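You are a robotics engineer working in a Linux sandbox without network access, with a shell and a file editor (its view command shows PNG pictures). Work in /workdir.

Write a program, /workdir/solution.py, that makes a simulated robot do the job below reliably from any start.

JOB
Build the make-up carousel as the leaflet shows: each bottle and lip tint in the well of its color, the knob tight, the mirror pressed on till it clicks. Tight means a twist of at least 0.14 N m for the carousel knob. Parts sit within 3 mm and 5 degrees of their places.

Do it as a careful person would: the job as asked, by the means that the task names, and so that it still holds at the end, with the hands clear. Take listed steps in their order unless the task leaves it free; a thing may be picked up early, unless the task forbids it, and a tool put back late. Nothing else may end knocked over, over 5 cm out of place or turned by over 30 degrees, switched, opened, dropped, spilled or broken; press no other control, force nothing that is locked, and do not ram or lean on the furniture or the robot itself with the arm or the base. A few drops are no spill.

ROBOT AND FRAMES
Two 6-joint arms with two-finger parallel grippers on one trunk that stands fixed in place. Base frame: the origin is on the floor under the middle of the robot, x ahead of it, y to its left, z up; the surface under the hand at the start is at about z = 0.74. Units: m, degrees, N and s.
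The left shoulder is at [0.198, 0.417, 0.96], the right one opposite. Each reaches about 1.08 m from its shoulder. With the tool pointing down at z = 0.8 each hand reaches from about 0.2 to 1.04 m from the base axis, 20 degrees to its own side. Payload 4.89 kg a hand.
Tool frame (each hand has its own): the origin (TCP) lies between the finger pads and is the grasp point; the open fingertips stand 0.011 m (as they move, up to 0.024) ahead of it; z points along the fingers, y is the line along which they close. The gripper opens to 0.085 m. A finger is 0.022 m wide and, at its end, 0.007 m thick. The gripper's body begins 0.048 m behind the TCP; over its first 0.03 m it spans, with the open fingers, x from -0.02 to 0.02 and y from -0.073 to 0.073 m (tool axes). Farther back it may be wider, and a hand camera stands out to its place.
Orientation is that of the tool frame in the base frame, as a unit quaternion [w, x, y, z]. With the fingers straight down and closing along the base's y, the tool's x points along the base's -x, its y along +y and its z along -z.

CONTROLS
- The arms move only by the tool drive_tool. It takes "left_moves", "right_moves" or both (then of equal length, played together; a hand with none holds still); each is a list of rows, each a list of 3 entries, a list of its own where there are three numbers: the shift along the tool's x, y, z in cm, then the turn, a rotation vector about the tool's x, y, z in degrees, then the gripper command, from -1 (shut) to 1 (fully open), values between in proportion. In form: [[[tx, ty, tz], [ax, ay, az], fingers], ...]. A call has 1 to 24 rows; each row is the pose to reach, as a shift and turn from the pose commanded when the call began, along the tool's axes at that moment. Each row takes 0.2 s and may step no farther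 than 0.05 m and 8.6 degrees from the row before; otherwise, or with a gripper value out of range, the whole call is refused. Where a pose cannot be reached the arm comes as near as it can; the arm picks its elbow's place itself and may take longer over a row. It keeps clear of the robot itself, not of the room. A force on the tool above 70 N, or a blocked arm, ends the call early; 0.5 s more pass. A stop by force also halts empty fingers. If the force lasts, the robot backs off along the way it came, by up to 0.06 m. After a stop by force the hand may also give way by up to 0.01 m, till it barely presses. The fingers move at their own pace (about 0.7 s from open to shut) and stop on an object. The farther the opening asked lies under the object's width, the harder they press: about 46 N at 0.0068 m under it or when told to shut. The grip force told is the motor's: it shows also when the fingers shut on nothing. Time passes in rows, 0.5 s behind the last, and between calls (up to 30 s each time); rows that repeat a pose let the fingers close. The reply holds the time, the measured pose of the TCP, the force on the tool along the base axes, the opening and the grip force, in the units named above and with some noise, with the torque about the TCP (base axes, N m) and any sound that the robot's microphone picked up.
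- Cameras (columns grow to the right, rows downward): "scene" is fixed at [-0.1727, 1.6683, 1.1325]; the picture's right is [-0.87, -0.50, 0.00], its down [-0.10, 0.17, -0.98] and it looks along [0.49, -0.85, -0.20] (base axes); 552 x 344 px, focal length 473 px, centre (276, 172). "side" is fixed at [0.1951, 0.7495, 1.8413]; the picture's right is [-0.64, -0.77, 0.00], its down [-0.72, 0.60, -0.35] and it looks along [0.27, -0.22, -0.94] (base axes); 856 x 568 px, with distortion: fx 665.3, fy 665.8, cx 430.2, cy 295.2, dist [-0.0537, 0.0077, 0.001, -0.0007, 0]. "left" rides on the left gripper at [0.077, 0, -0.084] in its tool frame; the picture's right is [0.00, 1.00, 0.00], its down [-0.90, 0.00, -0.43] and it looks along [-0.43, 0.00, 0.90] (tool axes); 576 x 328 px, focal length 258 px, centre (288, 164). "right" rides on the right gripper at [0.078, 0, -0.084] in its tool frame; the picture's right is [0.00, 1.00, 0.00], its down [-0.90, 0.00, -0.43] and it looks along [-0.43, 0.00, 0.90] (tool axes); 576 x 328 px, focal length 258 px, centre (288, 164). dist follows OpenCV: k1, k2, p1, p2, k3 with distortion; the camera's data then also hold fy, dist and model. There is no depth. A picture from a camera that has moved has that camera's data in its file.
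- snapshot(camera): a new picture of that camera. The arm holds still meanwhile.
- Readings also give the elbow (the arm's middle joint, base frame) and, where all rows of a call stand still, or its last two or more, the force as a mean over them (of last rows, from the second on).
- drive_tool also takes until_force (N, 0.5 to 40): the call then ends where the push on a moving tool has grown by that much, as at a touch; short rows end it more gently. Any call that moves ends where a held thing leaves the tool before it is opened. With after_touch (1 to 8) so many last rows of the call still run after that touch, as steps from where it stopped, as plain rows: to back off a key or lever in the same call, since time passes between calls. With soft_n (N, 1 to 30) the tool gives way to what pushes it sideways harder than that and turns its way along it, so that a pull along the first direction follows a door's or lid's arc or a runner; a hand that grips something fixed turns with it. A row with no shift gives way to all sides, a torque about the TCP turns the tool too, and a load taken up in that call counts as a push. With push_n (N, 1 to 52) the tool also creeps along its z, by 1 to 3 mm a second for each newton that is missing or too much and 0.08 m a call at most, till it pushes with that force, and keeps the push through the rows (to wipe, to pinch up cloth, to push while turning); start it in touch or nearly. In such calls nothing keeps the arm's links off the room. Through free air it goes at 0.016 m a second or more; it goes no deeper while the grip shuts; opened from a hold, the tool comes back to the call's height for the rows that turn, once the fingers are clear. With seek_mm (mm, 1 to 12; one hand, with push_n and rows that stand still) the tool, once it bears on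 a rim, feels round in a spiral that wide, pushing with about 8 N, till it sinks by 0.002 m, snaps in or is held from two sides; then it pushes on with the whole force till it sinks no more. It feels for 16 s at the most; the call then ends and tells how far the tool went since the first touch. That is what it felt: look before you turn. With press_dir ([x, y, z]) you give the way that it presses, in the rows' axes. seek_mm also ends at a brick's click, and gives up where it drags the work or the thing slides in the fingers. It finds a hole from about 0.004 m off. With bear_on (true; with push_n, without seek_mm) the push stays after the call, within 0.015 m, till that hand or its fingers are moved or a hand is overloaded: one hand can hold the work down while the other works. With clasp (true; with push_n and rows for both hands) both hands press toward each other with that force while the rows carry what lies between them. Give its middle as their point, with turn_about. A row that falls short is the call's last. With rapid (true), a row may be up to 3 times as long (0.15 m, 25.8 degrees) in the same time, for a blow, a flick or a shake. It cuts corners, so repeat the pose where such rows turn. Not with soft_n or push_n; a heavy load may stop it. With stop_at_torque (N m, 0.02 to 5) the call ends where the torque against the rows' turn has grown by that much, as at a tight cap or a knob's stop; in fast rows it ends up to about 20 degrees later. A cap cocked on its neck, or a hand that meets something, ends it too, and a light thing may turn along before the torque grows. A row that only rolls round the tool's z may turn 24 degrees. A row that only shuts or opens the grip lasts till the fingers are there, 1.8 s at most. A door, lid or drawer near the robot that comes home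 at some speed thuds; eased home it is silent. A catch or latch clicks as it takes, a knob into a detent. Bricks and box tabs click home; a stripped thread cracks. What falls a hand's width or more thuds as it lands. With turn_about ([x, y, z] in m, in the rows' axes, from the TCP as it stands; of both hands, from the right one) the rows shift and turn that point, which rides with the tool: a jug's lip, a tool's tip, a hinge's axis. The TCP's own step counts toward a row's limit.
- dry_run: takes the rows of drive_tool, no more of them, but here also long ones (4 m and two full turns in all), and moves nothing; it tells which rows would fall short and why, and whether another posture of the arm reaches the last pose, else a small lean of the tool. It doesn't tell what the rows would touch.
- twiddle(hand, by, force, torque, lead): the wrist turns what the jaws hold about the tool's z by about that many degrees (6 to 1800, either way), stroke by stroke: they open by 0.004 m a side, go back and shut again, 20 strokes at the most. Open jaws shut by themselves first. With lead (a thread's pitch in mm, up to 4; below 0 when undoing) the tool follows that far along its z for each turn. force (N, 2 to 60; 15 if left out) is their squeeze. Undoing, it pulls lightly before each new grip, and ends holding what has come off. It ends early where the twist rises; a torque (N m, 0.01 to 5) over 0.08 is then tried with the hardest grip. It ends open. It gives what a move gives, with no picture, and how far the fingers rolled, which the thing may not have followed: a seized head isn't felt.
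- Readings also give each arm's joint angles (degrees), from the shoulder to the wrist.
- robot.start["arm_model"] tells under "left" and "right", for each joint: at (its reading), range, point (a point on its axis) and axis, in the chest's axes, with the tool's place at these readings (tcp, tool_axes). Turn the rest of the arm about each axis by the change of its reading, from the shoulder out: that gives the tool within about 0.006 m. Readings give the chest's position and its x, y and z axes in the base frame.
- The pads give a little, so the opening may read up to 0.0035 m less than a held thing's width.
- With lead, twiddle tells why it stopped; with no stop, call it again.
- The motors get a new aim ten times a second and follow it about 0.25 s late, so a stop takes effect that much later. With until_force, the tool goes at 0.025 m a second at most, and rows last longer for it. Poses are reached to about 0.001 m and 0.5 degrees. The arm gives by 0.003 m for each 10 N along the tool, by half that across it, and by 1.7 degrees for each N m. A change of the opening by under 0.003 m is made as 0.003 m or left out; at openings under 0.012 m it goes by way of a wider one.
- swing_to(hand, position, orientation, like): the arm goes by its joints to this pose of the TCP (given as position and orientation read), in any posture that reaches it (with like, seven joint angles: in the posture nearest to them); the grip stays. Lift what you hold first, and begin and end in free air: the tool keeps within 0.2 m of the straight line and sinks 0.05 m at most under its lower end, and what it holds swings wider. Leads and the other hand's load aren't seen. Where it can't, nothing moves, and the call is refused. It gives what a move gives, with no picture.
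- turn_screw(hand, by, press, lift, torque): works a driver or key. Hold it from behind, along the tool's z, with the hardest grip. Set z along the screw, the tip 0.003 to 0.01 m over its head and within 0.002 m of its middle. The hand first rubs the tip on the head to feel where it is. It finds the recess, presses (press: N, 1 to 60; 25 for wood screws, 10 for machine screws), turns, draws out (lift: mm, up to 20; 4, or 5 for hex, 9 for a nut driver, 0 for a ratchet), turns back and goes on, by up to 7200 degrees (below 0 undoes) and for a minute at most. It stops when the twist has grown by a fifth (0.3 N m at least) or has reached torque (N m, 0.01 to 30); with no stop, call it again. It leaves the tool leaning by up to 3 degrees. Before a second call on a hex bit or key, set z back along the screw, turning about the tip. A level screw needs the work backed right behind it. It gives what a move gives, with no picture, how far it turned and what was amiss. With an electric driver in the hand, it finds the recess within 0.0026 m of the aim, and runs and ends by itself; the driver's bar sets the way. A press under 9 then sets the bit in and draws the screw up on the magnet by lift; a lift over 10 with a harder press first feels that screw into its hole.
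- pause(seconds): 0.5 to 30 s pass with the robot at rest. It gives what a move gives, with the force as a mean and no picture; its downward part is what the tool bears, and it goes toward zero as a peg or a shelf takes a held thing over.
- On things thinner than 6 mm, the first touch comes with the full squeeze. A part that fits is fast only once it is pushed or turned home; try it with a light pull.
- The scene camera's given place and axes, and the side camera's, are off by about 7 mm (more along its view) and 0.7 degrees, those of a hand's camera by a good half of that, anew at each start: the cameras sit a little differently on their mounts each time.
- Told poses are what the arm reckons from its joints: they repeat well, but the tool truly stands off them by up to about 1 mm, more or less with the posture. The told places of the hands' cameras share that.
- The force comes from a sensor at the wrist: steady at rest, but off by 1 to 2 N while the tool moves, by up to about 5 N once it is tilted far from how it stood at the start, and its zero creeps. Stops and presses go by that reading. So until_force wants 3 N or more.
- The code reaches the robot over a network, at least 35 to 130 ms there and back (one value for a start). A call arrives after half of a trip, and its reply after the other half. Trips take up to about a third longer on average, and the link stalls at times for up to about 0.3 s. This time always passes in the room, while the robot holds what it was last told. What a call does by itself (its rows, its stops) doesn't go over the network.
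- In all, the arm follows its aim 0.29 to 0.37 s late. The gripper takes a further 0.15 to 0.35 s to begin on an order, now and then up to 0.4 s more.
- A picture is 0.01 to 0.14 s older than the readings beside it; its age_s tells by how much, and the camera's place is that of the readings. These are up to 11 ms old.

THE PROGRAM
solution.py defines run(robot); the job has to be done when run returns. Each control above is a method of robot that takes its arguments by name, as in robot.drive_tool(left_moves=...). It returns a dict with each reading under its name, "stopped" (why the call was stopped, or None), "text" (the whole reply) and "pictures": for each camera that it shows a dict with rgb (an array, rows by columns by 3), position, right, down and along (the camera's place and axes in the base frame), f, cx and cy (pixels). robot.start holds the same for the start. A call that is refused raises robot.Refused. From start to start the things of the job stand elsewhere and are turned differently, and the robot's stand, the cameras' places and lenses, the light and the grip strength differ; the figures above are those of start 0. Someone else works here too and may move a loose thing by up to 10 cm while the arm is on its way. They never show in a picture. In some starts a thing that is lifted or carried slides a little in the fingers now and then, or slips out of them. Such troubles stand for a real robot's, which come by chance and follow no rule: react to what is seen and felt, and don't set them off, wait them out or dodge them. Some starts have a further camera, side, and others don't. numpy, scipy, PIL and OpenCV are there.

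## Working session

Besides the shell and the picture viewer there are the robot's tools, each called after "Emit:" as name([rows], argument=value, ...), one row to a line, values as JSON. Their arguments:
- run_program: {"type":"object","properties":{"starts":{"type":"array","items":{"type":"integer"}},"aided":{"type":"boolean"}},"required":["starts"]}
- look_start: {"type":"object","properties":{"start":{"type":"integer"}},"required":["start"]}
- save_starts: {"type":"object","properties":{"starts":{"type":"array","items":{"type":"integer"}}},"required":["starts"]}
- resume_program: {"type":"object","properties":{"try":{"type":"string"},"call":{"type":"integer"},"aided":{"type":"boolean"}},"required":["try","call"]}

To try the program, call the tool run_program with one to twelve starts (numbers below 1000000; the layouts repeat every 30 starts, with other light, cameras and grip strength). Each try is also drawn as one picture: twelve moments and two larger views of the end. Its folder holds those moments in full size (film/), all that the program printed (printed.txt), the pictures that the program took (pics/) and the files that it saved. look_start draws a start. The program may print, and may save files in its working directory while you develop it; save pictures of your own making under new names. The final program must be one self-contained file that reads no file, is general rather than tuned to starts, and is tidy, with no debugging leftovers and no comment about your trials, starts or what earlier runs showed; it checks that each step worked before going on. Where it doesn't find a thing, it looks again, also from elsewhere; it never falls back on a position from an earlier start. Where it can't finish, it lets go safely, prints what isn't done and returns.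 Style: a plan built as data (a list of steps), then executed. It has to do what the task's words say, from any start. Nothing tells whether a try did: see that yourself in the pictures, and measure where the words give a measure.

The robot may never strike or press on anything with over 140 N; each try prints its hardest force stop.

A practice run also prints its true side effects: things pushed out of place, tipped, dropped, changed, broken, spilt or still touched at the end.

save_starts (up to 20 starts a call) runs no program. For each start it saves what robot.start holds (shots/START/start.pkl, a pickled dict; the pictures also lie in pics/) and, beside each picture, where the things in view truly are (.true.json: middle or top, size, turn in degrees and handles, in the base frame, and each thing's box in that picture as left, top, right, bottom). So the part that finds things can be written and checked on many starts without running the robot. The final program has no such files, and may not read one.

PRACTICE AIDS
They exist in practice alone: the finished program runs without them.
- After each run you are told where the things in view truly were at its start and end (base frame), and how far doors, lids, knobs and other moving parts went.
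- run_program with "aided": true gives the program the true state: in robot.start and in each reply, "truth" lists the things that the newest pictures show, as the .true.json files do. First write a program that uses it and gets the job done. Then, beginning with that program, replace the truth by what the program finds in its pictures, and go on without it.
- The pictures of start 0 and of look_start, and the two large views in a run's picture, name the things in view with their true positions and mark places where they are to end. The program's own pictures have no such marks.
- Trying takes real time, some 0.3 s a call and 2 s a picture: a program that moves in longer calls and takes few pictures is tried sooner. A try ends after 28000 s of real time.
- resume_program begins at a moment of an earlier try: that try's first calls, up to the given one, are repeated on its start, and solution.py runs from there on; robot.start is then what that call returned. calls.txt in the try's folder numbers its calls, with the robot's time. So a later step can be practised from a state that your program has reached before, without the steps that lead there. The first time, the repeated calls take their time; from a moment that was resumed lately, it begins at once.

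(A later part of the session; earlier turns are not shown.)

```bash
cd /workdir && cat src/c_gripper.py src/d_fit.py src/f_scene.py
```

```text
# ---------------------------------------------------------------------------
# The gripper's shape and the arm's kinematics
# ---------------------------------------------------------------------------

FULL_OPENING = 0.085
CAMERA_ON_TOOL = Pose([0.077, 0.0, -0.084],
                      np.array([[0, 1, 0], unit([-0.903, 0, -0.43]), unit([-0.43, 0, 0.903])]).T)


def tool_axes(heading, lean=0.0):
    """Fingers down, the camera looking toward heading; lean tips the fingers that way too."""
    return turn(z=heading) @ np.diag([-1.0, 1.0, -1.0]) @ turn(y=-lean)


def heading_of(axes):
    return bearing_of(axes[:, 1]) - 90.0


def tip_reach(opening):
    """How far the fingertips stand ahead of the TCP."""
    return float(np.sqrt(0.057 ** 2 - (opening / 2 - 0.0055) ** 2)) - 0.033


def link(start, end, width, thickness):
    """A bar between two points (y, z) of the plane in which the fingers move."""
    along = np.subtract(end, start)
    frame = Pose(np.array([0, *start]) * MM, turn(x=-np.degrees(np.arctan2(*along))))
    return box((-width / 2, width / 2), (-thickness / 2, thickness / 2),
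               (-3, np.linalg.norm(along) + 3), frame=frame)


def finger_pads(opening):
    face, tip = opening / 2 / MM, tip_reach(opening) / MM
    return [box((-11, 11), (side * face, side * (face + 7)), (tip - 37.5, tip))
            for side in (-1, 1)]


def gripper_pieces(opening):
    face, tip = opening / 2 / MM, tip_reach(opening) / MM
    elbow = 56 + 0.25 * face, -63 - 0.55 * face
    pieces = finger_pads(opening) + [
        box((-19, 19), (-30, 30), (-100, -48)),
        box((-14, 14), (-62, 62), (-100, -62)),
        cylinder(39, -290, -99),
        box((-54, -30), (-17, 17), (-122, -83)),
        box((-14, 14), (-14, 14), (-29, -2), frame=CAMERA_ON_TOOL),
        box((35, 75), (-7, 7), (-125, -101))]
    for side in (-1, 1):
        pieces += [
            box((-10, 10), (side * (face + 7), side * (face + 14)), (tip - 45, tip - 7)),
            box((-15, 15), (side * (face + 2), side * (face + 31)), (tip - 55, tip - 40)),
            link((side * elbow[0], elbow[1]), (side * (face + 25), tip - 47), 30, 14),
            link((side * 13.5, -78), (side * (face + 8), tip - 45), 38, 12)]
    return pieces


class Kinematics:
    """Closed-form inverse kinematics of one arm, with its elbow up and its wrist outward."""
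    UPPER_ARM, FOREARM, OFFSET, WRIST, TOOL = 0.425, 0.392, 0.134, 0.1, 0.242
    NEAREST = 0.29
    ELBOW_RANGE, WRIST_RANGE, ROLL_RANGE = (14.0, 156.0), (25.0, 155.0), 168.0

    def __init__(self, start, side):
        model = start["arm_model"][side]
        self.base = np.add(model["point"][0], start["chest position"])
        self.sense = model["axis"][0][2]

    def wrist_centre(self, pose):
        return pose.p - self.TOOL * pose.axis

    def solve(self, pose):
        """Six joint angles and the places of shoulder, elbow and wrist joints, or None."""
        wrist = self.wrist_centre(pose) - self.base
        radius = np.hypot(wrist[0], wrist[1])
        if radius < self.NEAREST:
            return None
        swing = bearing_of(wrist) - self.sense * np.degrees(np.arcsin(self.OFFSET / radius))
        out, left = toward(swing), toward(swing + 90)
        hinge = unit(np.cross(pose.axis, left))
        reach = wrist - self.WRIST * hinge
        x, z = reach @ out, reach[2]
        cosine = ((x * x + z * z - self.UPPER_ARM ** 2 - self.FOREARM ** 2)
                  / (2 * self.UPPER_ARM * self.FOREARM))
        if abs(cosine) > 1:
            return None
        elbow = np.arccos(cosine)
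        lift = np.arctan2(x, z) - np.arctan2(self.FOREARM * np.sin(elbow),
                                             self.UPPER_ARM + self.FOREARM * cosine)
        joints = np.degrees([
            self.sense * np.radians(swing), lift, elbow,
            lift + elbow - np.arctan2(-hinge[2], hinge @ out),
            np.arccos(self.sense * pose.axis @ left),
            self.sense * np.arctan2(pose.R[:, 1] @ hinge, -pose.R[:, 0] @ hinge)])
        if not (self.ELBOW_RANGE[0] < joints[2] < self.ELBOW_RANGE[1]
                and self.WRIST_RANGE[0] < joints[4] < self.WRIST_RANGE[1]
                and abs(joints[5]) < self.ROLL_RANGE and joints[3] < 260):
            return None
        bend = self.UPPER_ARM * (np.sin(lift) * out + np.cos(lift) * UP)
        beside = self.sense * self.OFFSET * left
        return joints, self.base + np.array([beside, bend + beside, bend, reach - beside,
                                             reach, wrist])

    def strain(self, pose):
        """How near the pose lies to the arm's limits: 0 at ease, 1 at a limit."""
        joints, points = self.solve(pose)
        spare = [(joints[2] - self.ELBOW_RANGE[0]) / 25, (self.ELBOW_RANGE[1] - joints[2]) / 8,
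                 (joints[4] - self.WRIST_RANGE[0]) / 20, (self.WRIST_RANGE[1] - joints[4]) / 20,
                 (self.ROLL_RANGE - abs(joints[5])) / 25,
                 (flat_distance(points[-1], self.base) - self.NEAREST) / 0.04]
        return max(0.0, 1 - min(spare))


# ---------------------------------------------------------------------------
# Pictures, and fitting a part's edges to them
# ---------------------------------------------------------------------------

EDGE_CHANNELS = np.array([[0.30, 0.45, 0.15], [0.70, -0.70, 0.0], [-0.30, -0.30, 0.60]], np.float32)
FAINT_EDGE = 2.0
DIRECTIONS = 12


TRAY_HUE = np.array([0.08, 0.23])

# Each paint against the tray, in logarithms: the corners of its patch of hues (red and blue
# over green), the spread about that patch, and its range of brightness.
PAINTS = {
    "tray": ([(0.0, -0.04), (0.0, 0.02)], 0.04, (-0.9, 0.4)),
    "wood": ([(0.02, -0.37), (0.11, -0.56)], 0.035, (-0.4, 0.7)),
    "shade": ([(0.0, -0.12), (0.0, 0.04)], 0.05, (-1.6, -0.4)),
    "marble": ([(-0.06, -0.20), (-0.05, -0.27)], 0.04, (0.15, 1.2)),
    "cream": ([(-0.03, -0.29), (0.01, -0.37)], 0.04, (-0.2, 0.9)),
    "steel": ([(-0.08, -0.20), (-0.04, -0.34)], 0.04, (-0.6, 1.2)),
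    "iron": ([(-0.04, -0.10), (-0.05, -0.33)], 0.04, (-1.1, -0.3)),
    "black": ([(-0.03, -0.08), (-0.04, -0.30)], 0.07, (-2.5, -0.55)),
    "rose": ([(0.19, -0.21), (0.27, -0.25)], 0.05, (-0.7, 0.7)),
    "gold": ([(0.17, -0.3), (0.26, -0.6), (0.32, -1.2), (0.2, -1.1), (0.0, -0.7), (-0.04, -0.48), (0.14, -0.5)],
             0.035, (-1.1, 1.0)),
    "red": ([(0.85, -0.2), (1.9, -0.2), (1.9, 0.05), (0.95, 0.0)], 0.09, (-1.6, -0.1)),
    "teal": ([(-0.50, -0.18), (-2.00, -0.24)], 0.12, (-1.4, 0.4)),
    "yellow": ([(0.14, -1.00), (0.13, -2.30)], 0.09, (-0.8, 0.5)),
    "blue": ([(-0.17, 0.30), (-0.55, 0.80)], 0.11, (-1.5, 0.3)),
    "pink": ([(0.45, 0.00), (0.78, 0.10)], 0.08, (-0.6, 0.7)),
    "orange": ([(0.55, -0.75), (0.70, -1.40)], 0.11, (-0.8, 0.5)),
    "purple": ([(0.38, 0.35), (0.70, 0.85)], 0.11, (-1.4, 0.4)),
    "brown": ([(0.33, -0.27), (0.47, -0.38), (0.52, -0.6), (0.36, -0.55)], 0.04, (-1.7, -0.2)),
}


@functools.cache
def hue_chart(name):
    """How much each hue, in hundredths from -2.5 on, looks like the paint."""
    corners, spread, _ = PAINTS[name]
    outside = np.ones((500, 500), np.uint8)
    cv2.fillPoly(outside, [np.round((np.array(corners) + 2.5) * 100).astype(np.int32)], 0)
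    return np.exp(-0.5 * (cv2.distanceTransform(outside, cv2.DIST_L2, 5) / (100 * spread)) ** 2)


@dataclass
class Camera:
    """What is learnt about a hand's camera: how it sits on its mount and how it shows the tray."""
    mount: Pose = field(default_factory=Pose)
    tray_colour: np.ndarray = field(default_factory=lambda: np.append(TRAY_HUE, 4.7))
    calibrated: bool = False


class View:
    """One picture of a hand's camera."""

    def __init__(self, picture, device, tool, opening, load=None):
        axes = np.array([picture["right"], picture["down"], picture["along"]]).T
        self.told = Pose(picture["position"], Rotation.from_matrix(axes).as_matrix())
        self.mount = device.mount
        self.tool, self.load = tool, load
        self.hand = [(tool, gripper_pieces(opening))] + ([load.placed] if load else [])
        self.focal = picture["f"]
        self.centre = np.array([picture["cx"], picture["cy"]]) - 0.5
        rgb = cv2.GaussianBlur(np.asarray(picture["rgb"], np.float32), (0, 0), 0.7)
        self.channels = rgb @ EDGE_CHANNELS.T
        self.size = np.array(rgb.shape[1::-1])
        logs = np.log(rgb + 6)
        colour = np.dstack([logs[..., [0, 2]] - logs[..., 1:2], np.log(rgb.mean(2) + 6)])
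        on_tray = (np.linalg.norm(colour[..., :2] - TRAY_HUE, axis=2) < 0.1) & (colour[..., 2] > 3.9)
        if on_tray.mean() > 0.05:
            device.tray_colour = np.median(colour[on_tray], 0)
        self.colour = colour - device.tray_colour.astype(np.float32)
        self.paints = {}

    @property
    def camera(self):
        return self.told @ self.mount

    def project(self, points):
        local = self.camera.inverse @ points
        return self.centre + self.focal * local[..., :2] / np.maximum(local[..., 2:], 1e-4)

    def rays(self, pixels):
        plane = (np.asarray(pixels, float) - self.centre) / self.focal
        return np.concatenate([plane, np.ones_like(plane[..., :1])], -1) @ self.camera.R.T

    def on_level(self, pixels, height):
        rays, origin = self.rays(pixels), self.camera.p
        return origin + rays * (height - origin[2]) / np.minimum(rays[..., 2:], -1e-3)

    def contains(self, pixels, border=4):
        return ((pixels > border) & (pixels < self.size - 1 - border)).all(-1)

    def paint(self, name):
        """How much each pixel looks like the paint, from 0 to 1."""
        if name not in self.paints:
            hue = cv2.remap(hue_chart(name), (self.colour[..., :2] + 2.5) * 100, None, cv2.INTER_LINEAR)
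            beyond = self.colour[..., 2] - np.clip(self.colour[..., 2], *PAINTS[name][2])
            self.paints[name] = hue * np.exp(-0.5 * (beyond / 0.15) ** 2)
            if name == "gold":
                self.paints[name] *= 1 - self.paint("wood")
        return self.paints[name]

    def edge_maps(self):
        """Thinned and blurred edges, one map for each direction, stacked below one another."""
        gx, gy = (cv2.Sobel(self.channels, -1, *order, ksize=3, scale=0.125) for order in ((1, 0), (0, 1)))
        xx, xy, yy = (gx * gx).sum(2), (gx * gy).sum(2), (gy * gy).sum(2)
        angle = 0.5 * np.arctan2(2 * xy, xx - yy)
        strength = np.sqrt(np.hypot(2 * xy, xx - yy))
        here = np.stack(np.meshgrid(*(np.arange(n, dtype=np.float32) for n in self.size)), -1)
        across = np.dstack([np.cos(angle), np.sin(angle)])
        beside = [cv2.remap(strength, here + side * across, None, cv2.INTER_LINEAR) for side in (-1, 1)]
        crest = (strength >= np.maximum(*beside)) * np.clip((strength - 0.4 * FAINT_EDGE) / (1.6 * FAINT_EDGE), 0, 1)
        off = [np.abs(wrap(np.degrees(angle) - 180 * k / DIRECTIONS, 180)) for k in range(DIRECTIONS)]
        maps = np.vstack([crest * np.clip((30 - each) / 15, 0, 1) for each in off]).astype(np.float32)
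        return np.minimum(cv2.GaussianBlur(maps, (0, 0), 0.9) * 2.6, 1.0)

    def edge_support(self, pixels, normals):
        """How well an edge of the right direction passes through each pixel, from 0 to 1."""
        direction = np.round(np.arctan2(normals[..., 1], normals[..., 0]) * DIRECTIONS / np.pi) % DIRECTIONS
        return sample(self.edge_maps, pixels + direction[..., None] * [0, self.size[1]])

    def pixels_around(self, thing, count):
        """A grid of about count by count pixels over the thing."""
        corners = self.project(thing.pose @ thing.shape.cloud[::5])
        low, high = np.maximum(corners.min(0) - 3, 1), np.minimum(corners.max(0) + 3, self.size - 2)
        step = max(1.0, np.sqrt(np.maximum(high - low, 0).prod()) / count)
        return np.stack(np.meshgrid(*(np.arange(a, b, step) for a, b in zip(low, high))), -1).reshape(-1, 2)

    def uncovered(self, things=()):
        """A mask of the pixels that neither the hand, its load nor these things cover."""
        mask = np.ones(self.size[::-1], np.float32)
        for pose, pieces in self.hand + [thing.placed for thing in things]:
            for piece in pieces:
                local = (self.camera.inverse @ pose) @ piece.corners(MM)
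                if local[:, 2].min() > 0.005:
                    corners = self.centre + self.focal * local[:, :2] / local[:, 2:]
                    cv2.fillConvexPoly(mask, cv2.convexHull(corners.round().astype(np.int32)), 0.0)
        return mask


def sample(image, pixels):
    """The image's values at fractional pixel positions."""
    flat = np.asarray(pixels, np.float32).reshape(-1, 2)
    grid = np.pad(flat, ((0, -len(flat) % 256 if len(flat) else 256), (0, 0))).reshape(-1, 256, 2)
    values = cv2.remap(image, grid, None, cv2.INTER_LINEAR, borderMode=cv2.BORDER_REPLICATE)
    channels = image.shape[2:]
    return values.reshape(-1, *channels)[:len(flat)].reshape(*np.shape(pixels)[:-1], *channels)


def piece_edges(piece, eye, spacing):
    """Points and directions along a piece's marked edges, in its own frame, seen from eye."""
    def line(start, end):
        count = max(2, int(np.linalg.norm(end - start) / spacing))
        shares = (np.arange(count)[:, None] + 0.5) / count
        return start + (end - start) * shares, np.tile(unit(end - start), (count, 1))

    if not piece.round:
        for index in [i for i, name in enumerate("xyz") if name in piece.edges]:
            for signs in itertools.product((-1, 1), repeat=2):
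                yield line(*(piece.half * np.insert(signs, index, end) for end in (-1, 1)))
        return
    radius, height = piece.half[0], piece.half[2]
    angles = np.linspace(0, 2 * np.pi, max(12, int(2 * np.pi * radius / spacing)), endpoint=False)
    ring = np.stack([np.cos(angles), np.sin(angles), 0 * angles], 1)
    for name, level in (("t", height), ("b", -height)):
        if name in piece.edges:
            yield ring * radius + UP * level, ring[:, [1, 0, 2]] * [-1, 1, 0]
    away = np.hypot(eye[0], eye[1])
    if "s" in piece.edges and away > 1.2 * radius:
        for side in (-1, 1):
            rim = toward(bearing_of(eye) + side * np.degrees(np.arccos(radius / away))) * radius
            yield line(rim - UP * height, rim + UP * height)


@dataclass
class Outline:
    """The edge points of a part that a view should show."""
    points: np.ndarray
    pixels: np.ndarray
    normals: np.ndarray
    share: float


def in_the_way(view, thing, others):
    """The gripper and those of the other placed parts that may hide some of the thing."""
    eye, middle = view.camera.p, thing.middle
    line = middle - eye
    near = view.hand[:1 if thing is view.load else 2]
    for pose, pieces in others:
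        along = np.clip((pose.p - eye) @ line / (line @ line), 0.0, 1.0)
        if np.linalg.norm(eye + along * line - pose.p) < thing.shape.extent + extent_of(pieces):
            near.append((pose, pieces))
    return Solids(*near)


def outline(view, thing, others=(), step=3.0):
    eye, pose = view.camera.p, thing.pose
    distance = np.linalg.norm(thing.middle - eye)
    if not view.contains(view.project(thing.middle), -view.focal * thing.shape.extent / distance):
        return Outline(np.zeros((0, 3)), np.zeros((0, 2)), np.zeros((0, 2)), 0.0)
    points, directions = [], []
    for piece in thing.shape.pieces:
        frame = pose @ piece.pose
        for where, along in piece_edges(piece, frame.inverse @ eye, step * distance / view.focal):
            points.append(frame @ where)
            directions.append(along @ frame.R.T)
    points, directions = np.vstack(points), np.vstack(directions)
    facing = Solids(thing.placed).cast(eye, points - eye, -0.12 * MM)[0] > 0.999
    points, directions = points[facing], directions[facing]
    pixels = view.project(points)
    along = view.project(points + directions * MM) - pixels
    free = in_the_way(view, thing, others).cast(eye, points - eye, 0.6 * MM)[0] > 0.985
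    keep = view.contains(pixels) & free
    return Outline(points[keep], pixels[keep], unit(along[keep])[:, ::-1] * [1, -1],
                   keep.sum() / max(1, len(keep)))


def edge_strength(view, pixels, normals):
    """How sharply the picture changes across the normals, less what it changes along them."""
    def change(way):
        step = sample(view.channels, pixels + way) - sample(view.channels, pixels - way)
        return np.linalg.norm(step, axis=-1) / 1.4

    return np.maximum(change(0.7 * normals) - 0.5 * change(0.7 * normals[..., ::-1] * [1, -1]), 0)


def nearest_edges(view, pixels, normals, reach):
    """For each outline point the offset to the picture's edge, and a weight for it."""
    offsets = np.arange(-reach - 0.5, reach + 0.75, 0.5)
    normals = normals[:, None]
    strength = edge_strength(view, pixels[:, None] + offsets[:, None] * normals, normals)
    before, here, after = strength[:, :-2], strength[:, 1:-1], strength[:, 2:]
    merit = np.where((here >= before) & (here > after) & (here > FAINT_EDGE),
                     np.sqrt(here) * np.exp(-(offsets[1:-1] / reach) ** 2), 0.0)
    best = np.arange(len(merit)), merit.argmax(1)
    bend = np.minimum(before[best] - 2 * here[best] + after[best], -1e-6)
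    offset = offsets[1:-1][best[1]] + 0.25 * np.clip((before[best] - after[best]) / bend, -2, 2)
    return offset, np.where(merit[best] > 0, np.minimum(here[best] / 8.0, 1.0), 0.0)


def best_shift(view, edges, reach):
    """The shift in pixels that lays the whole outline best on the picture's edges."""
    ticks = np.arange(-reach, reach + 0.5)
    shifts = np.stack(np.meshgrid(ticks, ticks), -1).reshape(-1, 2)
    merit = view.edge_support(edges.pixels + shifts[:, None], edges.normals).mean(1)
    return shifts[(merit * (1 - 0.1 * (shifts ** 2).sum(1) / reach ** 2)).argmax()]


def edge_equations(view, pose, edges, reach, shift):
    """Offsets to the picture's edges, their weights, and how they change with part and camera."""
    offset, weight = nearest_edges(view, edges.pixels + shift, edges.normals, reach)
    weight = weight / (1 + (offset / (0.35 * reach)) ** 2) ** 2
    camera = view.camera
    local = camera.inverse @ edges.points
    depth = local[:, 2:]
    slope = view.focal / depth * np.hstack(
        [edges.normals, -(edges.normals * local[:, :2]).sum(1, keepdims=True) / depth])
    world, degree = slope @ camera.R.T, np.pi / 180
    by_part = np.hstack([world, np.cross(edges.points - pose.p, world) * degree])
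    by_camera = -np.hstack([slope, np.cross(local, slope) * degree])
    return offset + edges.normals @ shift, weight, by_part, by_camera


class Tie:
    """How far a part may lie off a pose: in mm along and in degrees about a frame's axes."""

    def __init__(self, pose, shifts, turns, frame=None):
        frame = frame or Pose(pose.p)
        lever = np.cross(np.eye(3), frame.p - pose.p).T * np.pi / 180
        change = np.block([[frame.R.T, frame.R.T @ lever], [np.zeros((3, 3)), frame.R.T]])
        change /= np.append(np.multiply(shifts, MM), turns)[:, None]
        self.pose, self.stiffness = Pose(pose.p, pose.R), change.T @ change

    def pull(self, pose):
        return self.stiffness @ np.append(self.pose.p - pose.p, turn_of(self.pose.R @ pose.R.T))


def fit(things, ties, views, others=(), search=0, reaches=(3, 2, 1.5, 1.5), mount_tie=None):
    """Moves the things, and with a tie for it the camera's mount, till their edges fit the views.

    With search, two rounds first look that many pixels around for each outline as a whole.
    """
    mount, size = views[0].mount, 6 * len(things) + 6
    for wide, reach in [(search, 2.5), (search // 2, 2.5)][:2 * bool(search)] + [(0, r) for r in reaches]:
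        normal, right = np.zeros((size, size)), np.zeros(size)
        for index, (thing, tie) in enumerate(zip(things, ties)):
            own = np.arange(6) + 6 * index
            both = np.append(own, np.arange(size - 6, size))
            normal[np.ix_(own, own)] += tie.stiffness
            right[own] += tie.pull(thing.pose)
            around = [other.placed for other in [*things, *others] if other is not thing]
            for view in views:
                edges = outline(view, thing, around)
                if len(edges.points) < 10 or (wide and edges.share < 0.5):
                    continue
                shift = best_shift(view, edges, wide) if wide else np.zeros(2)
                offset, weight, *slopes = edge_equations(view, thing.pose, edges, reach, shift)
                slopes = np.hstack(slopes)
                normal[np.ix_(both, both)] += slopes.T @ (slopes * weight[:, None])
                right[both] += slopes.T @ (weight * offset)
        if mount_tie:
            normal[-6:, -6:] += mount_tie.stiffness
            right[-6:] += mount_tie.pull(mount)
            steps = np.linalg.solve(normal, right).reshape(-1, 6)
            corrected = mount @ Pose(steps[-1, :3], turn(*steps[-1, 3:]))
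            mount.p, mount.R = corrected.p, corrected.R
        else:
            steps = np.linalg.solve(normal[:-6, :-6], right[:-6]).reshape(-1, 6)
        for thing, step in zip(things, steps):
            thing.pose = Pose(thing.pose.p + step[:3], turn(*step[3:]) @ thing.pose.R)


# ---------------------------------------------------------------------------
# What the program knows of the table
# ---------------------------------------------------------------------------

LEAFLET_LENGTH, LEAFLET_LEAN = 0.32, 24.0


class Scene:
    def __init__(self):
        self.level = TABLE_LEVEL + TRAY_THICKNESS
        self.tray, self.tray_half = Pose(), np.zeros(2)
        self.tray_rim = self.leaflet = np.zeros((0, 3))
        self.things = []

    def set_tray(self, pose, half):
        self.tray, self.tray_half = pose, half
        corners = BOX_CORNERS[[0, 2, 6, 4, 0]] * [*half, 0]
        self.tray_rim = pose @ np.vstack([np.linspace(a, b, 160) for a, b in itertools.pairwise(corners)])

    def set_leaflet(self, left, right):
        """Covers the leaflet with points, given the ends of its lower edge."""
        back = np.cross(UP, unit(right - left))
        slope = np.cos(np.radians(LEAFLET_LEAN)) * UP + np.sin(np.radians(LEAFLET_LEAN)) * back
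        edge = np.linspace(left, right, 45) - 0.006 * back
        self.leaflet = np.vstack([edge + slope * rise for rise in np.arange(0, LEAFLET_LENGTH, 0.01)])

    def past_tray_edge(self, points):
        """How far outside the tray's outline the points lie; below zero on the tray."""
        return (np.abs((self.tray.inverse @ points)[..., :2]) - self.tray_half).max(-1)

    def ground(self, points):
        return self.level - TRAY_THICKNESS * (self.past_tray_edge(points) > 0)

    def height_over_ground(self, points):
        return float((points[:, 2] - self.ground(points)).min())

    def is_above_ground(self, solids, pose):
        corners = pose @ solids.corners
        return (self.height_over_ground(corners) > 0.4 * MM
                and (corners[:, 2].min() > self.level or clearance(solids, pose, self.tray_rim, MM) > 0.4 * MM))

    def besides(self, *things):
        return [thing for thing in self.things if thing not in things]

    def loose(self, kind=None):
        return [thing for thing in self.things
                if thing.host is None and thing.kind in KIT and kind in (None, thing.kind)]

    def one(self, kind):
        return next(thing for thing in self.things if thing.kind == kind)

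    def missing(self):
        kinds = list(KIT)
        for thing in self.things:
            if thing.kind in kinds:
                kinds.remove(thing.kind)
        return kinds

    def riders(self, host):
        """All that has been put on the host, and on that in turn."""
        return [rider for thing in self.things if thing.host is host for rider in [thing, *self.riders(thing)]]

    def relocate(self, thing, pose):
        change = pose @ thing.pose.inverse
        for each in [thing, *self.riders(thing)]:
            each.pose = change @ each.pose

    def obstacles(self, without=(), near=None):
        points = np.vstack([self.leaflet] + [thing.pose @ thing.shape.cloud for thing in self.besides(*without)])
        return points if near is None else points[np.linalg.norm(points - near, axis=1) < 0.36]

    def free_spots(self, thing, centre, count):
        """Places on the tray with the most room for the thing, at an easy reach from an arm's base."""
        spots = level_grid(self.tray, self.tray_half - thing.shape.radius - 0.015, 0.01).reshape(-1, 3)
        room = KDTree(self.obstacles([thing])[:, :2]).query(spots[:, :2])[0]
        room = np.minimum(room, np.linalg.norm(spots - self.one("foot").pose.p, axis=1) - SHAPES["large tier"].radius)
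        merit = np.minimum(room, 0.09) - 0.15 * np.abs(np.linalg.norm((spots - centre)[:, :2], axis=1) - 0.58)
        merit[room < thing.shape.extent + 0.005] = -np.inf
        for _ in range(count):
            if merit.max() > -np.inf:
                spot = spots[merit.argmax()]
                merit[np.linalg.norm(spots - spot, axis=1) < 0.06] = -np.inf
                yield spot


def level_grid(frame, half, pitch):
    xs, ys = (np.arange(-h, h + pitch / 2, pitch) for h in half)
    return frame @ np.stack(np.meshgrid(xs, ys, 0.0), -1)[:, :, 0]


def clearance(solids, frame, obstacles, within=0.02):
    """The least distance from solids, given in a frame, to obstacle points."""
    local = frame.inverse @ obstacles
    extent = (np.abs(solids.R) @ solids.half[..., None])[..., 0] + within
    low, high = solids.p - extent, solids.p + extent
    local = local[((local > low.min(0)) & (local < high.max(0))).all(1)]
    near = ((local > low[:, None]) & (local < high[:, None])).all(2).any(0)
    return float(solids.distance(local[near]).min(initial=within))
```

```bash
cd /workdir && cat src/g_hand.py src/h_search.py
```

```text
# ---------------------------------------------------------------------------
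# Moving a hand
# ---------------------------------------------------------------------------

ROW_SHIFT, ROW_TURN, MAX_ROWS = 0.04, 8.0, 22
TRANSIT_HEIGHT = 0.076
SEATED = 1.5 * MM


class Setback(Exception):
    """An attempt that went wrong; the step may be tried again."""


def straight(start, goal, step=ROW_SHIFT):
    distance, angle = start.gap(goal)
    count = max(1, int(np.ceil(max(distance / step, angle / ROW_TURN))))
    return [start.blend(goal, (k + 1) / count) for k in range(count)]


def through(poses, step=ROW_SHIFT):
    """Rows along straight lines from the first pose through all the others."""
    return [row for a, b in itertools.pairwise(poses) if max(a.gap(b)) > 1e-6
            for row in straight(a, b, step)] or [poses[-1]]


class Hand:
    def __init__(self, robot, side, scene):
        self.robot, self.side, self.scene = robot, side, scene
        self.arm = Kinematics(robot.start, side)
        self.camera = Camera()
        self.partner = None
        self.asked = FULL_OPENING
        self.load, self.grip = None, None
        self.read(robot.start)
        outward = -self.arm.sense
        self.rest = Pose(self.arm.base + toward(42 * outward) * 0.44 + UP * 0.15, tool_axes(55 * outward))

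    def read(self, reply):
        w, x, y, z = reply[f"{self.side}_orientation"]
        self.pose = Pose(reply[f"{self.side}_position"], Rotation.from_quat([x, y, z, w]).as_matrix())
        self.opening = reply[f"{self.side}_width"]
        self.force = np.array(reply[f"{self.side}_contact_force"])
        self.torque = np.array(reply[f"{self.side}_ft_torque"])
        if self.load:
            self.load.pose = self.pose @ self.grip
        return reply

    def rows(self, path):
        jaws = float(np.clip(2 * self.asked / FULL_OPENING - 1, -1, 1))
        rows, last = [], np.zeros(3)
        for step in (self.pose.inverse @ pose for pose in path):
            rotation = turn_of(step.R)
            last = min(rotation, rotation - 360 * unit(rotation), key=lambda each: np.linalg.norm(each - last))
            rows.append([(step.p * 100).tolist(), last.tolist(), jaws])
        return {f"{self.side}_moves": rows}

    def drive(self, path, **options):
        """Plays the poses as rows and returns the last reply, which tells of any stop."""
        for first in range(0, len(path), MAX_ROWS):
            rows = path[first:first + MAX_ROWS]
            rows = straight(self.pose, rows[0], 0.048)[:-1] + rows
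            reply = self.read(self.robot.drive_tool(**self.rows(rows), **options))
            if reply["stopped"]:
                break
        return reply

    def follow(self, path):
        """Plays a path through free air."""
        reply = self.drive(path + path[-1:])
        distance, angle = self.pose.gap(path[-1])
        if reply["stopped"] or distance > 0.006 or angle > 2.5:
            raise Setback(f"the {self.side} arm fell short: {reply['stopped'] or 'out of reach'}")

    def move(self, *goals, step=ROW_SHIFT):
        self.follow(through([self.pose, *goals], step))

    def lower(self, goal, force, step=5 * MM):
        """Goes down to the goal until something pushes back, and tells how far above it the hand is."""
        self.drive(straight(self.pose, goal, step), until_force=force)
        return self.pose.p[2] - goal.p[2]

    def press_down(self, goal):
        """Pushes a tight part down to the goal or as far as it will go, and eases off again."""
        start = self.force[2]
        for _ in range(14):
            before = self.pose.p[2]
            self.drive(straight(self.pose, self.pose.raised(-np.clip(before - goal.p[2], 3 * MM, 0.05)), 5 * MM))
            if self.pose.p[2] - goal.p[2] < SEATED or self.force[2] - start > 52:
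                break
        self.lower(self.pose.raised(-0.012), 6.0, 2 * MM)

    def jaws(self, opening):
        self.asked = opening
        return self.drive([self.pose])

    def look(self):
        picture = self.robot.snapshot(camera=self.side)["pictures"][self.side]
        return View(picture, self.camera, self.pose, self.opening, self.load)

    def solids(self):
        """The gripper and its load in the tool frame."""
        load = [(self.grip, self.load.shape.pieces)] if self.load else []
        return Solids((Pose(), gripper_pieces(self.opening)), *load)

    def can_take(self, pose):
        """Whether the arm reaches the pose and keeps off the table, the leaflet and the other arm."""
        solution = self.arm.solve(pose)
        if solution is None:
            return False
        joints = solution[1][3:]
        if joints[:, 2].min() < self.scene.level + 0.08:
            return False
        if np.linalg.norm(self.scene.leaflet[::7, None] - joints, axis=2).min(initial=1.0) < 0.085:
            return False
        resting = np.vstack([self.partner.rest.p, self.partner.rest.p + UP * self.arm.TOOL])
        return np.linalg.norm(np.vstack([joints, pose.p])[:, None] - resting, axis=2).min() > 0.24

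    def swing(self, start, goal):
        """Rows that swing the wrist round the arm's base and roll the tool within its range."""
        ends = []
        for pose in (start, goal):
            wrist = self.arm.wrist_centre(pose) - self.arm.base
            radius, swing, heading = np.hypot(wrist[0], wrist[1]), bearing_of(wrist), heading_of(pose.R)
            middle = swing - self.arm.sense * np.degrees(np.arcsin(min(1, self.arm.OFFSET / radius)))
            ends.append([radius, swing, middle + wrap(heading - middle), pose.p[2]])
        ends = np.array(ends)
        tilts = [Pose(R=turn(z=-end[2]) @ pose.R) for end, pose in zip(ends, (start, goal))]
        poses = []
        for share in np.linspace(0, 1, 81):
            radius, swing, heading, height = ends[0] + (ends[1] - ends[0]) * share
            axes = turn(z=heading) @ tilts[0].blend(tilts[1], share).R
            point = self.arm.base + toward(swing) * radius + self.arm.TOOL * axes[:, 2]
            poses.append(Pose([point[0], point[1], height], axes))
        rows = [start]
        for pose, after in itertools.pairwise(poses):
            distance, angle = rows[-1].gap(after)
            if distance > ROW_SHIFT or angle > ROW_TURN:
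                rows.append(pose)
        return rows[1:] + [goal]

    def within_reach(self, pose):
        """The pose, drawn in toward the base as far as the arm needs."""
        inward = -toward(bearing_of(self.arm.wrist_centre(pose) - self.arm.base))
        for pull in np.arange(0.0, 0.2, 0.01):
            if self.arm.solve(pose.moved(inward * pull)):
                return pose.moved(inward * pull)
        return pose

    def route(self, goal, margin=0.012):
        """The lowest free way to the goal: up, across and down. None if there is none."""
        solids, obstacles, ends = self.solids(), self.scene.obstacles([self.load]), (self.pose, goal)
        room = [min(margin, clearance(solids, end, obstacles) - MM) for end in ends]
        floor = self.scene.level + (TRANSIT_HEIGHT if flat_distance(self.pose.p, goal.p) > 0.03 else 0.003)

        def is_free(pose):
            needed = min(margin, *(free + 0.3 * pose.gap(end)[0] for free, end in zip(room, ends)))
            return (self.can_take(pose) and solids.lowest(pose) > floor
                    and clearance(solids, pose, obstacles) >= needed)

        for height in min(self.pose.p[2], goal.p[2]) + np.arange(0.0, 0.42, 0.02):
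            a, b = (self.within_reach(end.raised(max(0.0, height - end.p[2]))) for end in ends)
            across = self.swing(a, b)
            fine = through([a, *across], 0.02)
            if all(map(is_free, [a, b] + fine[len(fine) // 2:] + fine[:len(fine) // 2])) and all(
                    clearance(solids, pose, obstacles) >= min(free, 0.004)
                    for leg, free in zip(([self.pose, a], [b, goal]), room) for pose in through(leg, 0.015)):
                return through([self.pose, a, *across, goal])
        return None

    def reaches(self, path):
        """Asks the robot whether its own body is in the way."""
        picks = np.unique(np.linspace(0, len(path) - 1, 16).round().astype(int))
        try:
            reply = self.robot.dry_run(**self.rows([path[i] for i in picks]))
        except self.robot.Refused:
            return True
        return "fall short" not in reply["text"]

    def travel(self, goal, then=()):
        """Goes to the goal if there is a way, and one on from there through the further poses."""
        if goal is not self.rest:
            self.partner.park()
        path = self.route(goal)
        if path is None or not self.reaches(path + through([goal, *then])):
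            return False
        self.follow(path)
        return True

    def park(self):
        if self.pose.gap(self.rest)[0] > 0.02 and not self.travel(self.rest):
            raise Setback(f"no way to park the {self.side} arm")

    def view(self, target, distance, heading, lean, spread=90):
        """A picture of the target, taken as nearly as can be from the direction asked, or None."""
        solids, obstacles = self.solids(), self.scene.obstacles([self.load], target)
        options = sorted(itertools.product(range(-spread, spread + 1, 15), range(-30, 46, 5)),
                         key=lambda option: 0.3 * abs(option[0]) + abs(option[1] - lean))
        poses = (Pose(target, tool_axes(heading + side, tilt)) @ Pose(-(CAMERA_ON_TOOL @ (UP * distance)))
                 for side, tilt in options)
        free = (pose for pose in poses if self.can_take(pose) and clearance(solids, pose, obstacles) > 0.015
                and solids.lowest(pose) > self.scene.level + TRANSIT_HEIGHT)
        for pose in itertools.islice(free, 0, 30, 3):
            if self.travel(pose):
                return self.look()
        return None


# ---------------------------------------------------------------------------
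# Finding the tray and the parts in pictures
# ---------------------------------------------------------------------------

SEARCH_PITCH = 3 * MM
TRAY_BORDER = 5.5 * MM
FOUND, SURE = 0.48, 0.68


def painted(views, points, paint):
    """The mean over the views of a paint at these points, and how many views show each."""
    total, count = np.zeros((2, *points.shape[:-1]))
    for view in views:
        pixels = view.project(points)
        shown = view.contains(pixels) & (sample(view.uncovered(), pixels) > 0.99)
        total += shown * sample(view.paint(paint), pixels)
        count += shown
    return total / np.maximum(count, 1), count


def largest_patch(mask, least):
    labels, count = ndimage.label(ndimage.binary_opening(mask, iterations=3))
    sizes = np.bincount(labels.ravel())[1:]
    return labels == sizes.argmax() + 1 if count and sizes.max() > least else None


def find_tray(views, level):
    """The tray's frame (y away from the robot) and half sizes, and whether all of it was seen."""
    pitch = 0.003
    grid = level_grid(Pose([0.7, 0.0, level], turn(z=20)), (0.8, 1.2), pitch)
    purple, seen = painted(views, grid, "tray")
    region = largest_patch(purple > 0.45, 0.01 / pitch ** 2)
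    if region is None:
        return None
    centre, size, angle = cv2.minAreaRect(grid[region][:, :2].astype(np.float32))
    if size[0] < size[1]:
        size, angle = size[::-1], angle + 90
    if toward(angle + 90)[:2] @ centre < 0:
        angle += 180
    tray, half = Pose([*centre, level], turn(z=angle)), np.array(size) / 2 + TRAY_BORDER
    around = (np.abs((tray.inverse @ grid)[..., :2]) < half + 0.02).all(-1)
    return tray, half, (seen[around] > 0).mean() > 0.95


def find_leaflet(scene, views):
    """The ends of the leaflet's lower edge; if it isn't seen, all the room behind the tray."""
    pitch, (half_length, half_depth) = 0.003, scene.tray_half
    behind = scene.tray @ Pose([0.0, half_depth + 0.14, -TRAY_THICKNESS])
    grid = level_grid(behind, (half_length + 0.1, 0.13), pitch)
    white = ndimage.binary_closing(painted(views, grid, "steel")[0] > 0.55, iterations=3)
    region = largest_patch(white, 0.008 / pitch ** 2)
    if region is not None:
        hull = cv2.convexHull((behind.inverse @ grid[region])[:, :2].astype(np.float32))
        corners = np.pad(cv2.approxPolyDP(hull, 0.008, True)[:, 0], ((0, 0), (0, 1)))
        left, right = max(zip(corners, np.roll(corners, -1, 0)), key=lambda side: side[1][0] - side[0][0])
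        if right[0] - left[0] > 0.3:
            return behind @ np.array([left + 0.02 * unit(left - right), right + 0.02 * unit(right - left)])
    return behind @ np.array([[-half_length, -0.12, 0.0], [half_length, -0.12, 0.0]])


@functools.cache
def probes(kind):
    """Points just inside the part, which have their piece's paint, and just outside, which don't."""
    shape, groups = SHAPES[kind], {}
    for piece in shape.pieces:
        if piece.paint:
            skin = piece.pose.inverse @ surface_points([piece], 5 * MM)
            inside = piece.pose @ (skin * np.maximum(1 - 2 * MM / piece.half, 0.0))
            outside = piece.pose @ (skin * (1 + 5 * MM / piece.half))
            outside = outside[Solids((Pose(), shape.pieces)).distance(outside) > 3 * MM]
            groups.setdefault((piece.paint, 1.0), []).extend(inside)
            groups.setdefault((piece.paint, -0.5), []).extend(outside)
    chance = np.random.default_rng(0)
    return {key: chance.permutation(points)[:40] for key, points in groups.items() if points}


class PaintVolume:
    """How strongly the views agree on a paint at each place over the table."""

    def __init__(self, scene, views, known, region=None):
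        centre, half = region or (scene.tray.p, scene.tray_half + (0.14, 0.12))
        self.scene, self.views = scene, views
        self.grid = level_grid(Pose(centre, scene.tray.R), half, SEARCH_PITCH)
        self.grid[..., 2] = scene.ground(self.grid)
        self.masks = [view.uncovered(known) for view in views]
        self.layers = {}
        table = sum(painted(views, self.grid, paint)[0] for paint in ("tray", "wood")) > 0.6
        self.on_table = ndimage.binary_fill_holes(
            ndimage.distance_transform_edt(~ndimage.binary_opening(table, iterations=3)) < 9)
        if len(scene.leaflet):
            self.on_table &= KDTree(scene.leaflet[:, :2]).query(self.grid[..., :2])[0] > 0.012

    def layer(self, paint, index):
        if (paint, index) not in self.layers:
            points = (self.grid + UP * index * SEARCH_PITCH).astype(np.float32)
            total, count = np.zeros((2, *points.shape[:2]), np.float32)
            for view, mask in zip(self.views, self.masks):
                pixels = view.project(points).astype(np.float32)
                shown = cv2.remap(mask, pixels, None, cv2.INTER_NEAREST)
                total += shown * cv2.remap(view.paint(paint), pixels, None, cv2.INTER_LINEAR)
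                count += shown
            self.layers[paint, index] = np.pad((total / (count + 0.3)) ** 1.3, 40)
        return self.layers[paint, index]

    def match(self, kind, stance):
        """For each place of the grid, how well the part in that stance explains the paints."""
        rows, columns = self.grid.shape[:2]
        merits = {paint: np.zeros((rows, columns), np.float32) for paint, _ in probes(kind)}
        for (paint, sign), points in probes(kind).items():
            cells = np.round((stance @ points) / SEARCH_PITCH).astype(int)
            cells = cells[(cells[:, 2] >= 0) & (cells[:, 2] < 26)] + (40, 40, 0)
            for x, y, z in cells:
                merits[paint] += self.layer(paint, z)[y:y + rows, x:x + columns] * np.float32(sign / len(cells))
        floors = [np.maximum(merit, 0) + (0.01 if paint in BOTTLES + TINTS else 0.1) for paint, merit in merits.items()]
        return np.prod(floors, 0) ** (1 / len(floors)) * self.on_table

    def seeds(self, kind, stance, count):
        """The likeliest places of the part in one stance, each with its poses for all turns."""
        shape = SHAPES[kind]
        period = shape.symmetry if stance.tilt < 1 else 180 if shape.flips and stance.tilt > 89 else 360
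        stances = [Pose(R=turn(z=yaw)) @ stance for yaw in np.arange(0, max(period, 1), 10)]
        merits = np.array([self.match(kind, each) for each in stances])
        best = merits.max(0)
        peaks = np.argwhere((best == ndimage.maximum_filter(best, 7)) & (best > max(0.12, 0.4 * best.max())))
        for y, x in sorted(peaks, key=lambda peak: -best[tuple(peak)])[:count]:
            top, left = max(0, y - 4), max(0, x - 4)
            near = merits[:, top:y + 5, left:x + 5]
            spots = [np.unravel_index(each.argmax(), each.shape) for each in near]
            order = np.argsort(-near.max((1, 2)))[:36 if shape.shiny else 4]
            yield [Pose(self.grid[top + spots[k][0], left + spots[k][1]], self.scene.tray.R) @ stances[k]
                   for k in order]


def agreement(thing, views, others, shifts=np.zeros((1, 3))):
    """How well the pictures bear out the thing's edges and paints, from 0 to 1, for each shift."""
    around = [other.placed for other in others if other is not thing]
    solids, pieces = Solids(thing.placed), thing.shape.pieces
    supports, paints, spills = [], {}, [np.zeros((len(shifts), 1))]
    for view in views:
        edges = outline(view, thing, around, 3.0 if len(shifts) == 1 else 4.5)
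        if len(edges.points) < 8 or edges.share < 0.25:
            continue
        moves = (view.project(thing.middle + shifts) - view.project(thing.middle))[:, None]
        supports.append(view.edge_support(edges.pixels + moves, edges.normals))
        inner = view.pixels_around(thing, 12)
        pixels = np.vstack([inner, edges.pixels + 2.5 * edges.normals, edges.pixels - 2.5 * edges.normals])
        depth, index = solids.cast(view.camera.p, view.rays(pixels))
        shown = depth < in_the_way(view, thing, around).cast(view.camera.p, view.rays(pixels), MM)[0]
        hit, count = np.isfinite(depth)[len(inner):], len(edges.pixels)
        spilt = ~hit & np.roll(hit, count)
        names = np.array([piece.paint for piece in pieces])[index]
        for name in set(names[shown]) - {""}:
            paints.setdefault(name, []).append(sample(view.paint(name), pixels[shown & (names == name)] + moves))
            beside = pixels[len(inner):][spilt & (np.roll(names[len(inner):], count) == name)]
            spills.append(sample(view.paint(name), beside + moves))
    if not paints:
        return np.zeros(len(shifts))
    paints = [np.hstack(values) for values in paints.values()]
    colour = np.average([values.mean(1) for values in paints], 0, [values.shape[1] ** 0.5 for values in paints])
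    colour = np.minimum(colour / 0.7, 1.0) * (1 - 0.6 * np.hstack(spills).mean(1))
    return np.hstack(supports).mean(1) ** 0.7 * colour ** 0.5


def by_score(thing):
    return thing.score


def shift_grid(reach, pitch, heights):
    ticks = np.arange(-reach, reach + pitch / 2, pitch)
    return np.stack(np.meshgrid(ticks, ticks, heights), -1).reshape(-1, 3) * MM


def shifted(thing, views, others, shifts):
    scores = agreement(thing, views, others, shifts)
    return Thing(thing.kind, thing.pose.moved(shifts[scores.argmax()]), scores.max())


def fitted(thing, views, others):
    thing = Thing(thing.kind, thing.pose)
    fit([thing], [resting_tie(thing, views)], views, others, reaches=(2.5, 2, 2, 1.5))
    thing.score = agreement(thing, views, others)[0]
    return thing


def best_of(kind, poses, views, others):
    """The thing that fits the views best, starting from about these poses."""
    deep = len(views) > 2
    coarse = shift_grid(7.5, 1.5, np.arange(-8, 9, 4) if deep else [0])
    fine = shift_grid(4.5, 0.75, np.arange(-6, 7, 1.5) if deep else [0])
    trials = sorted((shifted(Thing(kind, pose), views, others, coarse) for pose in poses), key=by_score)[-3:]
    if trials[-1].score < 0.25:
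        return trials[-1]
    best = max((fitted(thing, views, others) for thing in trials), key=by_score)
    for _ in range(2):
        other = shifted(best, views, others, fine)
        if best.pose.gap(other.pose)[0] < 0.8 * MM:
            break
        best = max(best, fitted(other, views, others), key=by_score)
    return best


def overlap(a, b):
    """Whether two things take up much of the same room."""
    small, large = sorted((a, b), key=lambda thing: thing.shape.extent)
    if np.linalg.norm(a.middle - b.middle) > a.shape.extent + b.shape.extent:
        return False
    return (Solids(large.placed).distance(small.pose @ small.shape.cloud[::3]) < 1.5 * MM).mean() > 0.25


def resting_tie(thing, views):
    """A resting part's freedom in a fit: several views may also tell its height and a lean."""
    if thing.pose.tilt < 2:
        upright = Pose(thing.pose.p, turn_onto(thing.pose.axis, UP) @ thing.pose.R)
        return Tie(upright, (6, 6, 3 if len(views) > 2 else 0.7), (0.05, 0.05, 10), Pose(thing.middle))
    if len(views) > 2:
        return Tie(thing.pose, (6, 6, 3), (5, 5, 10), Pose(thing.middle))
    return Tie(thing.pose, (6, 6, 0.7), (0.3, 0.3, 10), Pose(thing.middle))


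def search(scene, views, kinds, known, region=None, least=FOUND):
    """The things of these kinds that the views show beside the known ones, and their stands."""
    volume, found = PaintVolume(scene, views, known, region), []
    candidates = {kind: [] for kind in kinds}
    for kind, things in candidates.items():
        forms = [f"{kind} on {STANDS[kind][0]}", kind] if kind in STANDS else [kind]
        for form, stance in [(form, stance) for form in forms for stance in SHAPES[form].stances()]:
            for poses in volume.seeds(form, stance, kinds.count(kind) + 3):
                if sum(thing.score > SURE for thing in things) >= kinds.count(kind):
                    break
                if not any(overlap(Thing(form, poses[0]), other) for other in known):
                    things.append(best_of(form, poses, views, known))
    wanted = list(kinds)
    ranked = sorted(((kind, thing) for kind, things in candidates.items() for thing in things),
                    key=lambda pair: -pair[1].score - 0.05 * (pair[0] != pair[1].kind))
    search.candidates = ranked
    for kind, thing in ranked:
        if kind in wanted and thing.score > 0.7 * least and not any(overlap(thing, other) for other in found):
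            wanted.remove(kind)
            found.append(thing)
    for index, thing in enumerate(found if len(found) > 1 else []):
        found[index] = best_of(thing.kind, [thing.pose], views, known + found[:index] + found[index + 1:])
    return [part for thing in found if thing.score > least for part in off_stand(thing)]


def off_stand(thing):
    kind, _, stand = thing.kind.partition(" on ")
    if not stand:
        return [thing]
    return [Thing(kind, thing.pose @ Pose(UP * STANDS[kind][1]), thing.score), Thing(stand, thing.pose)]
```

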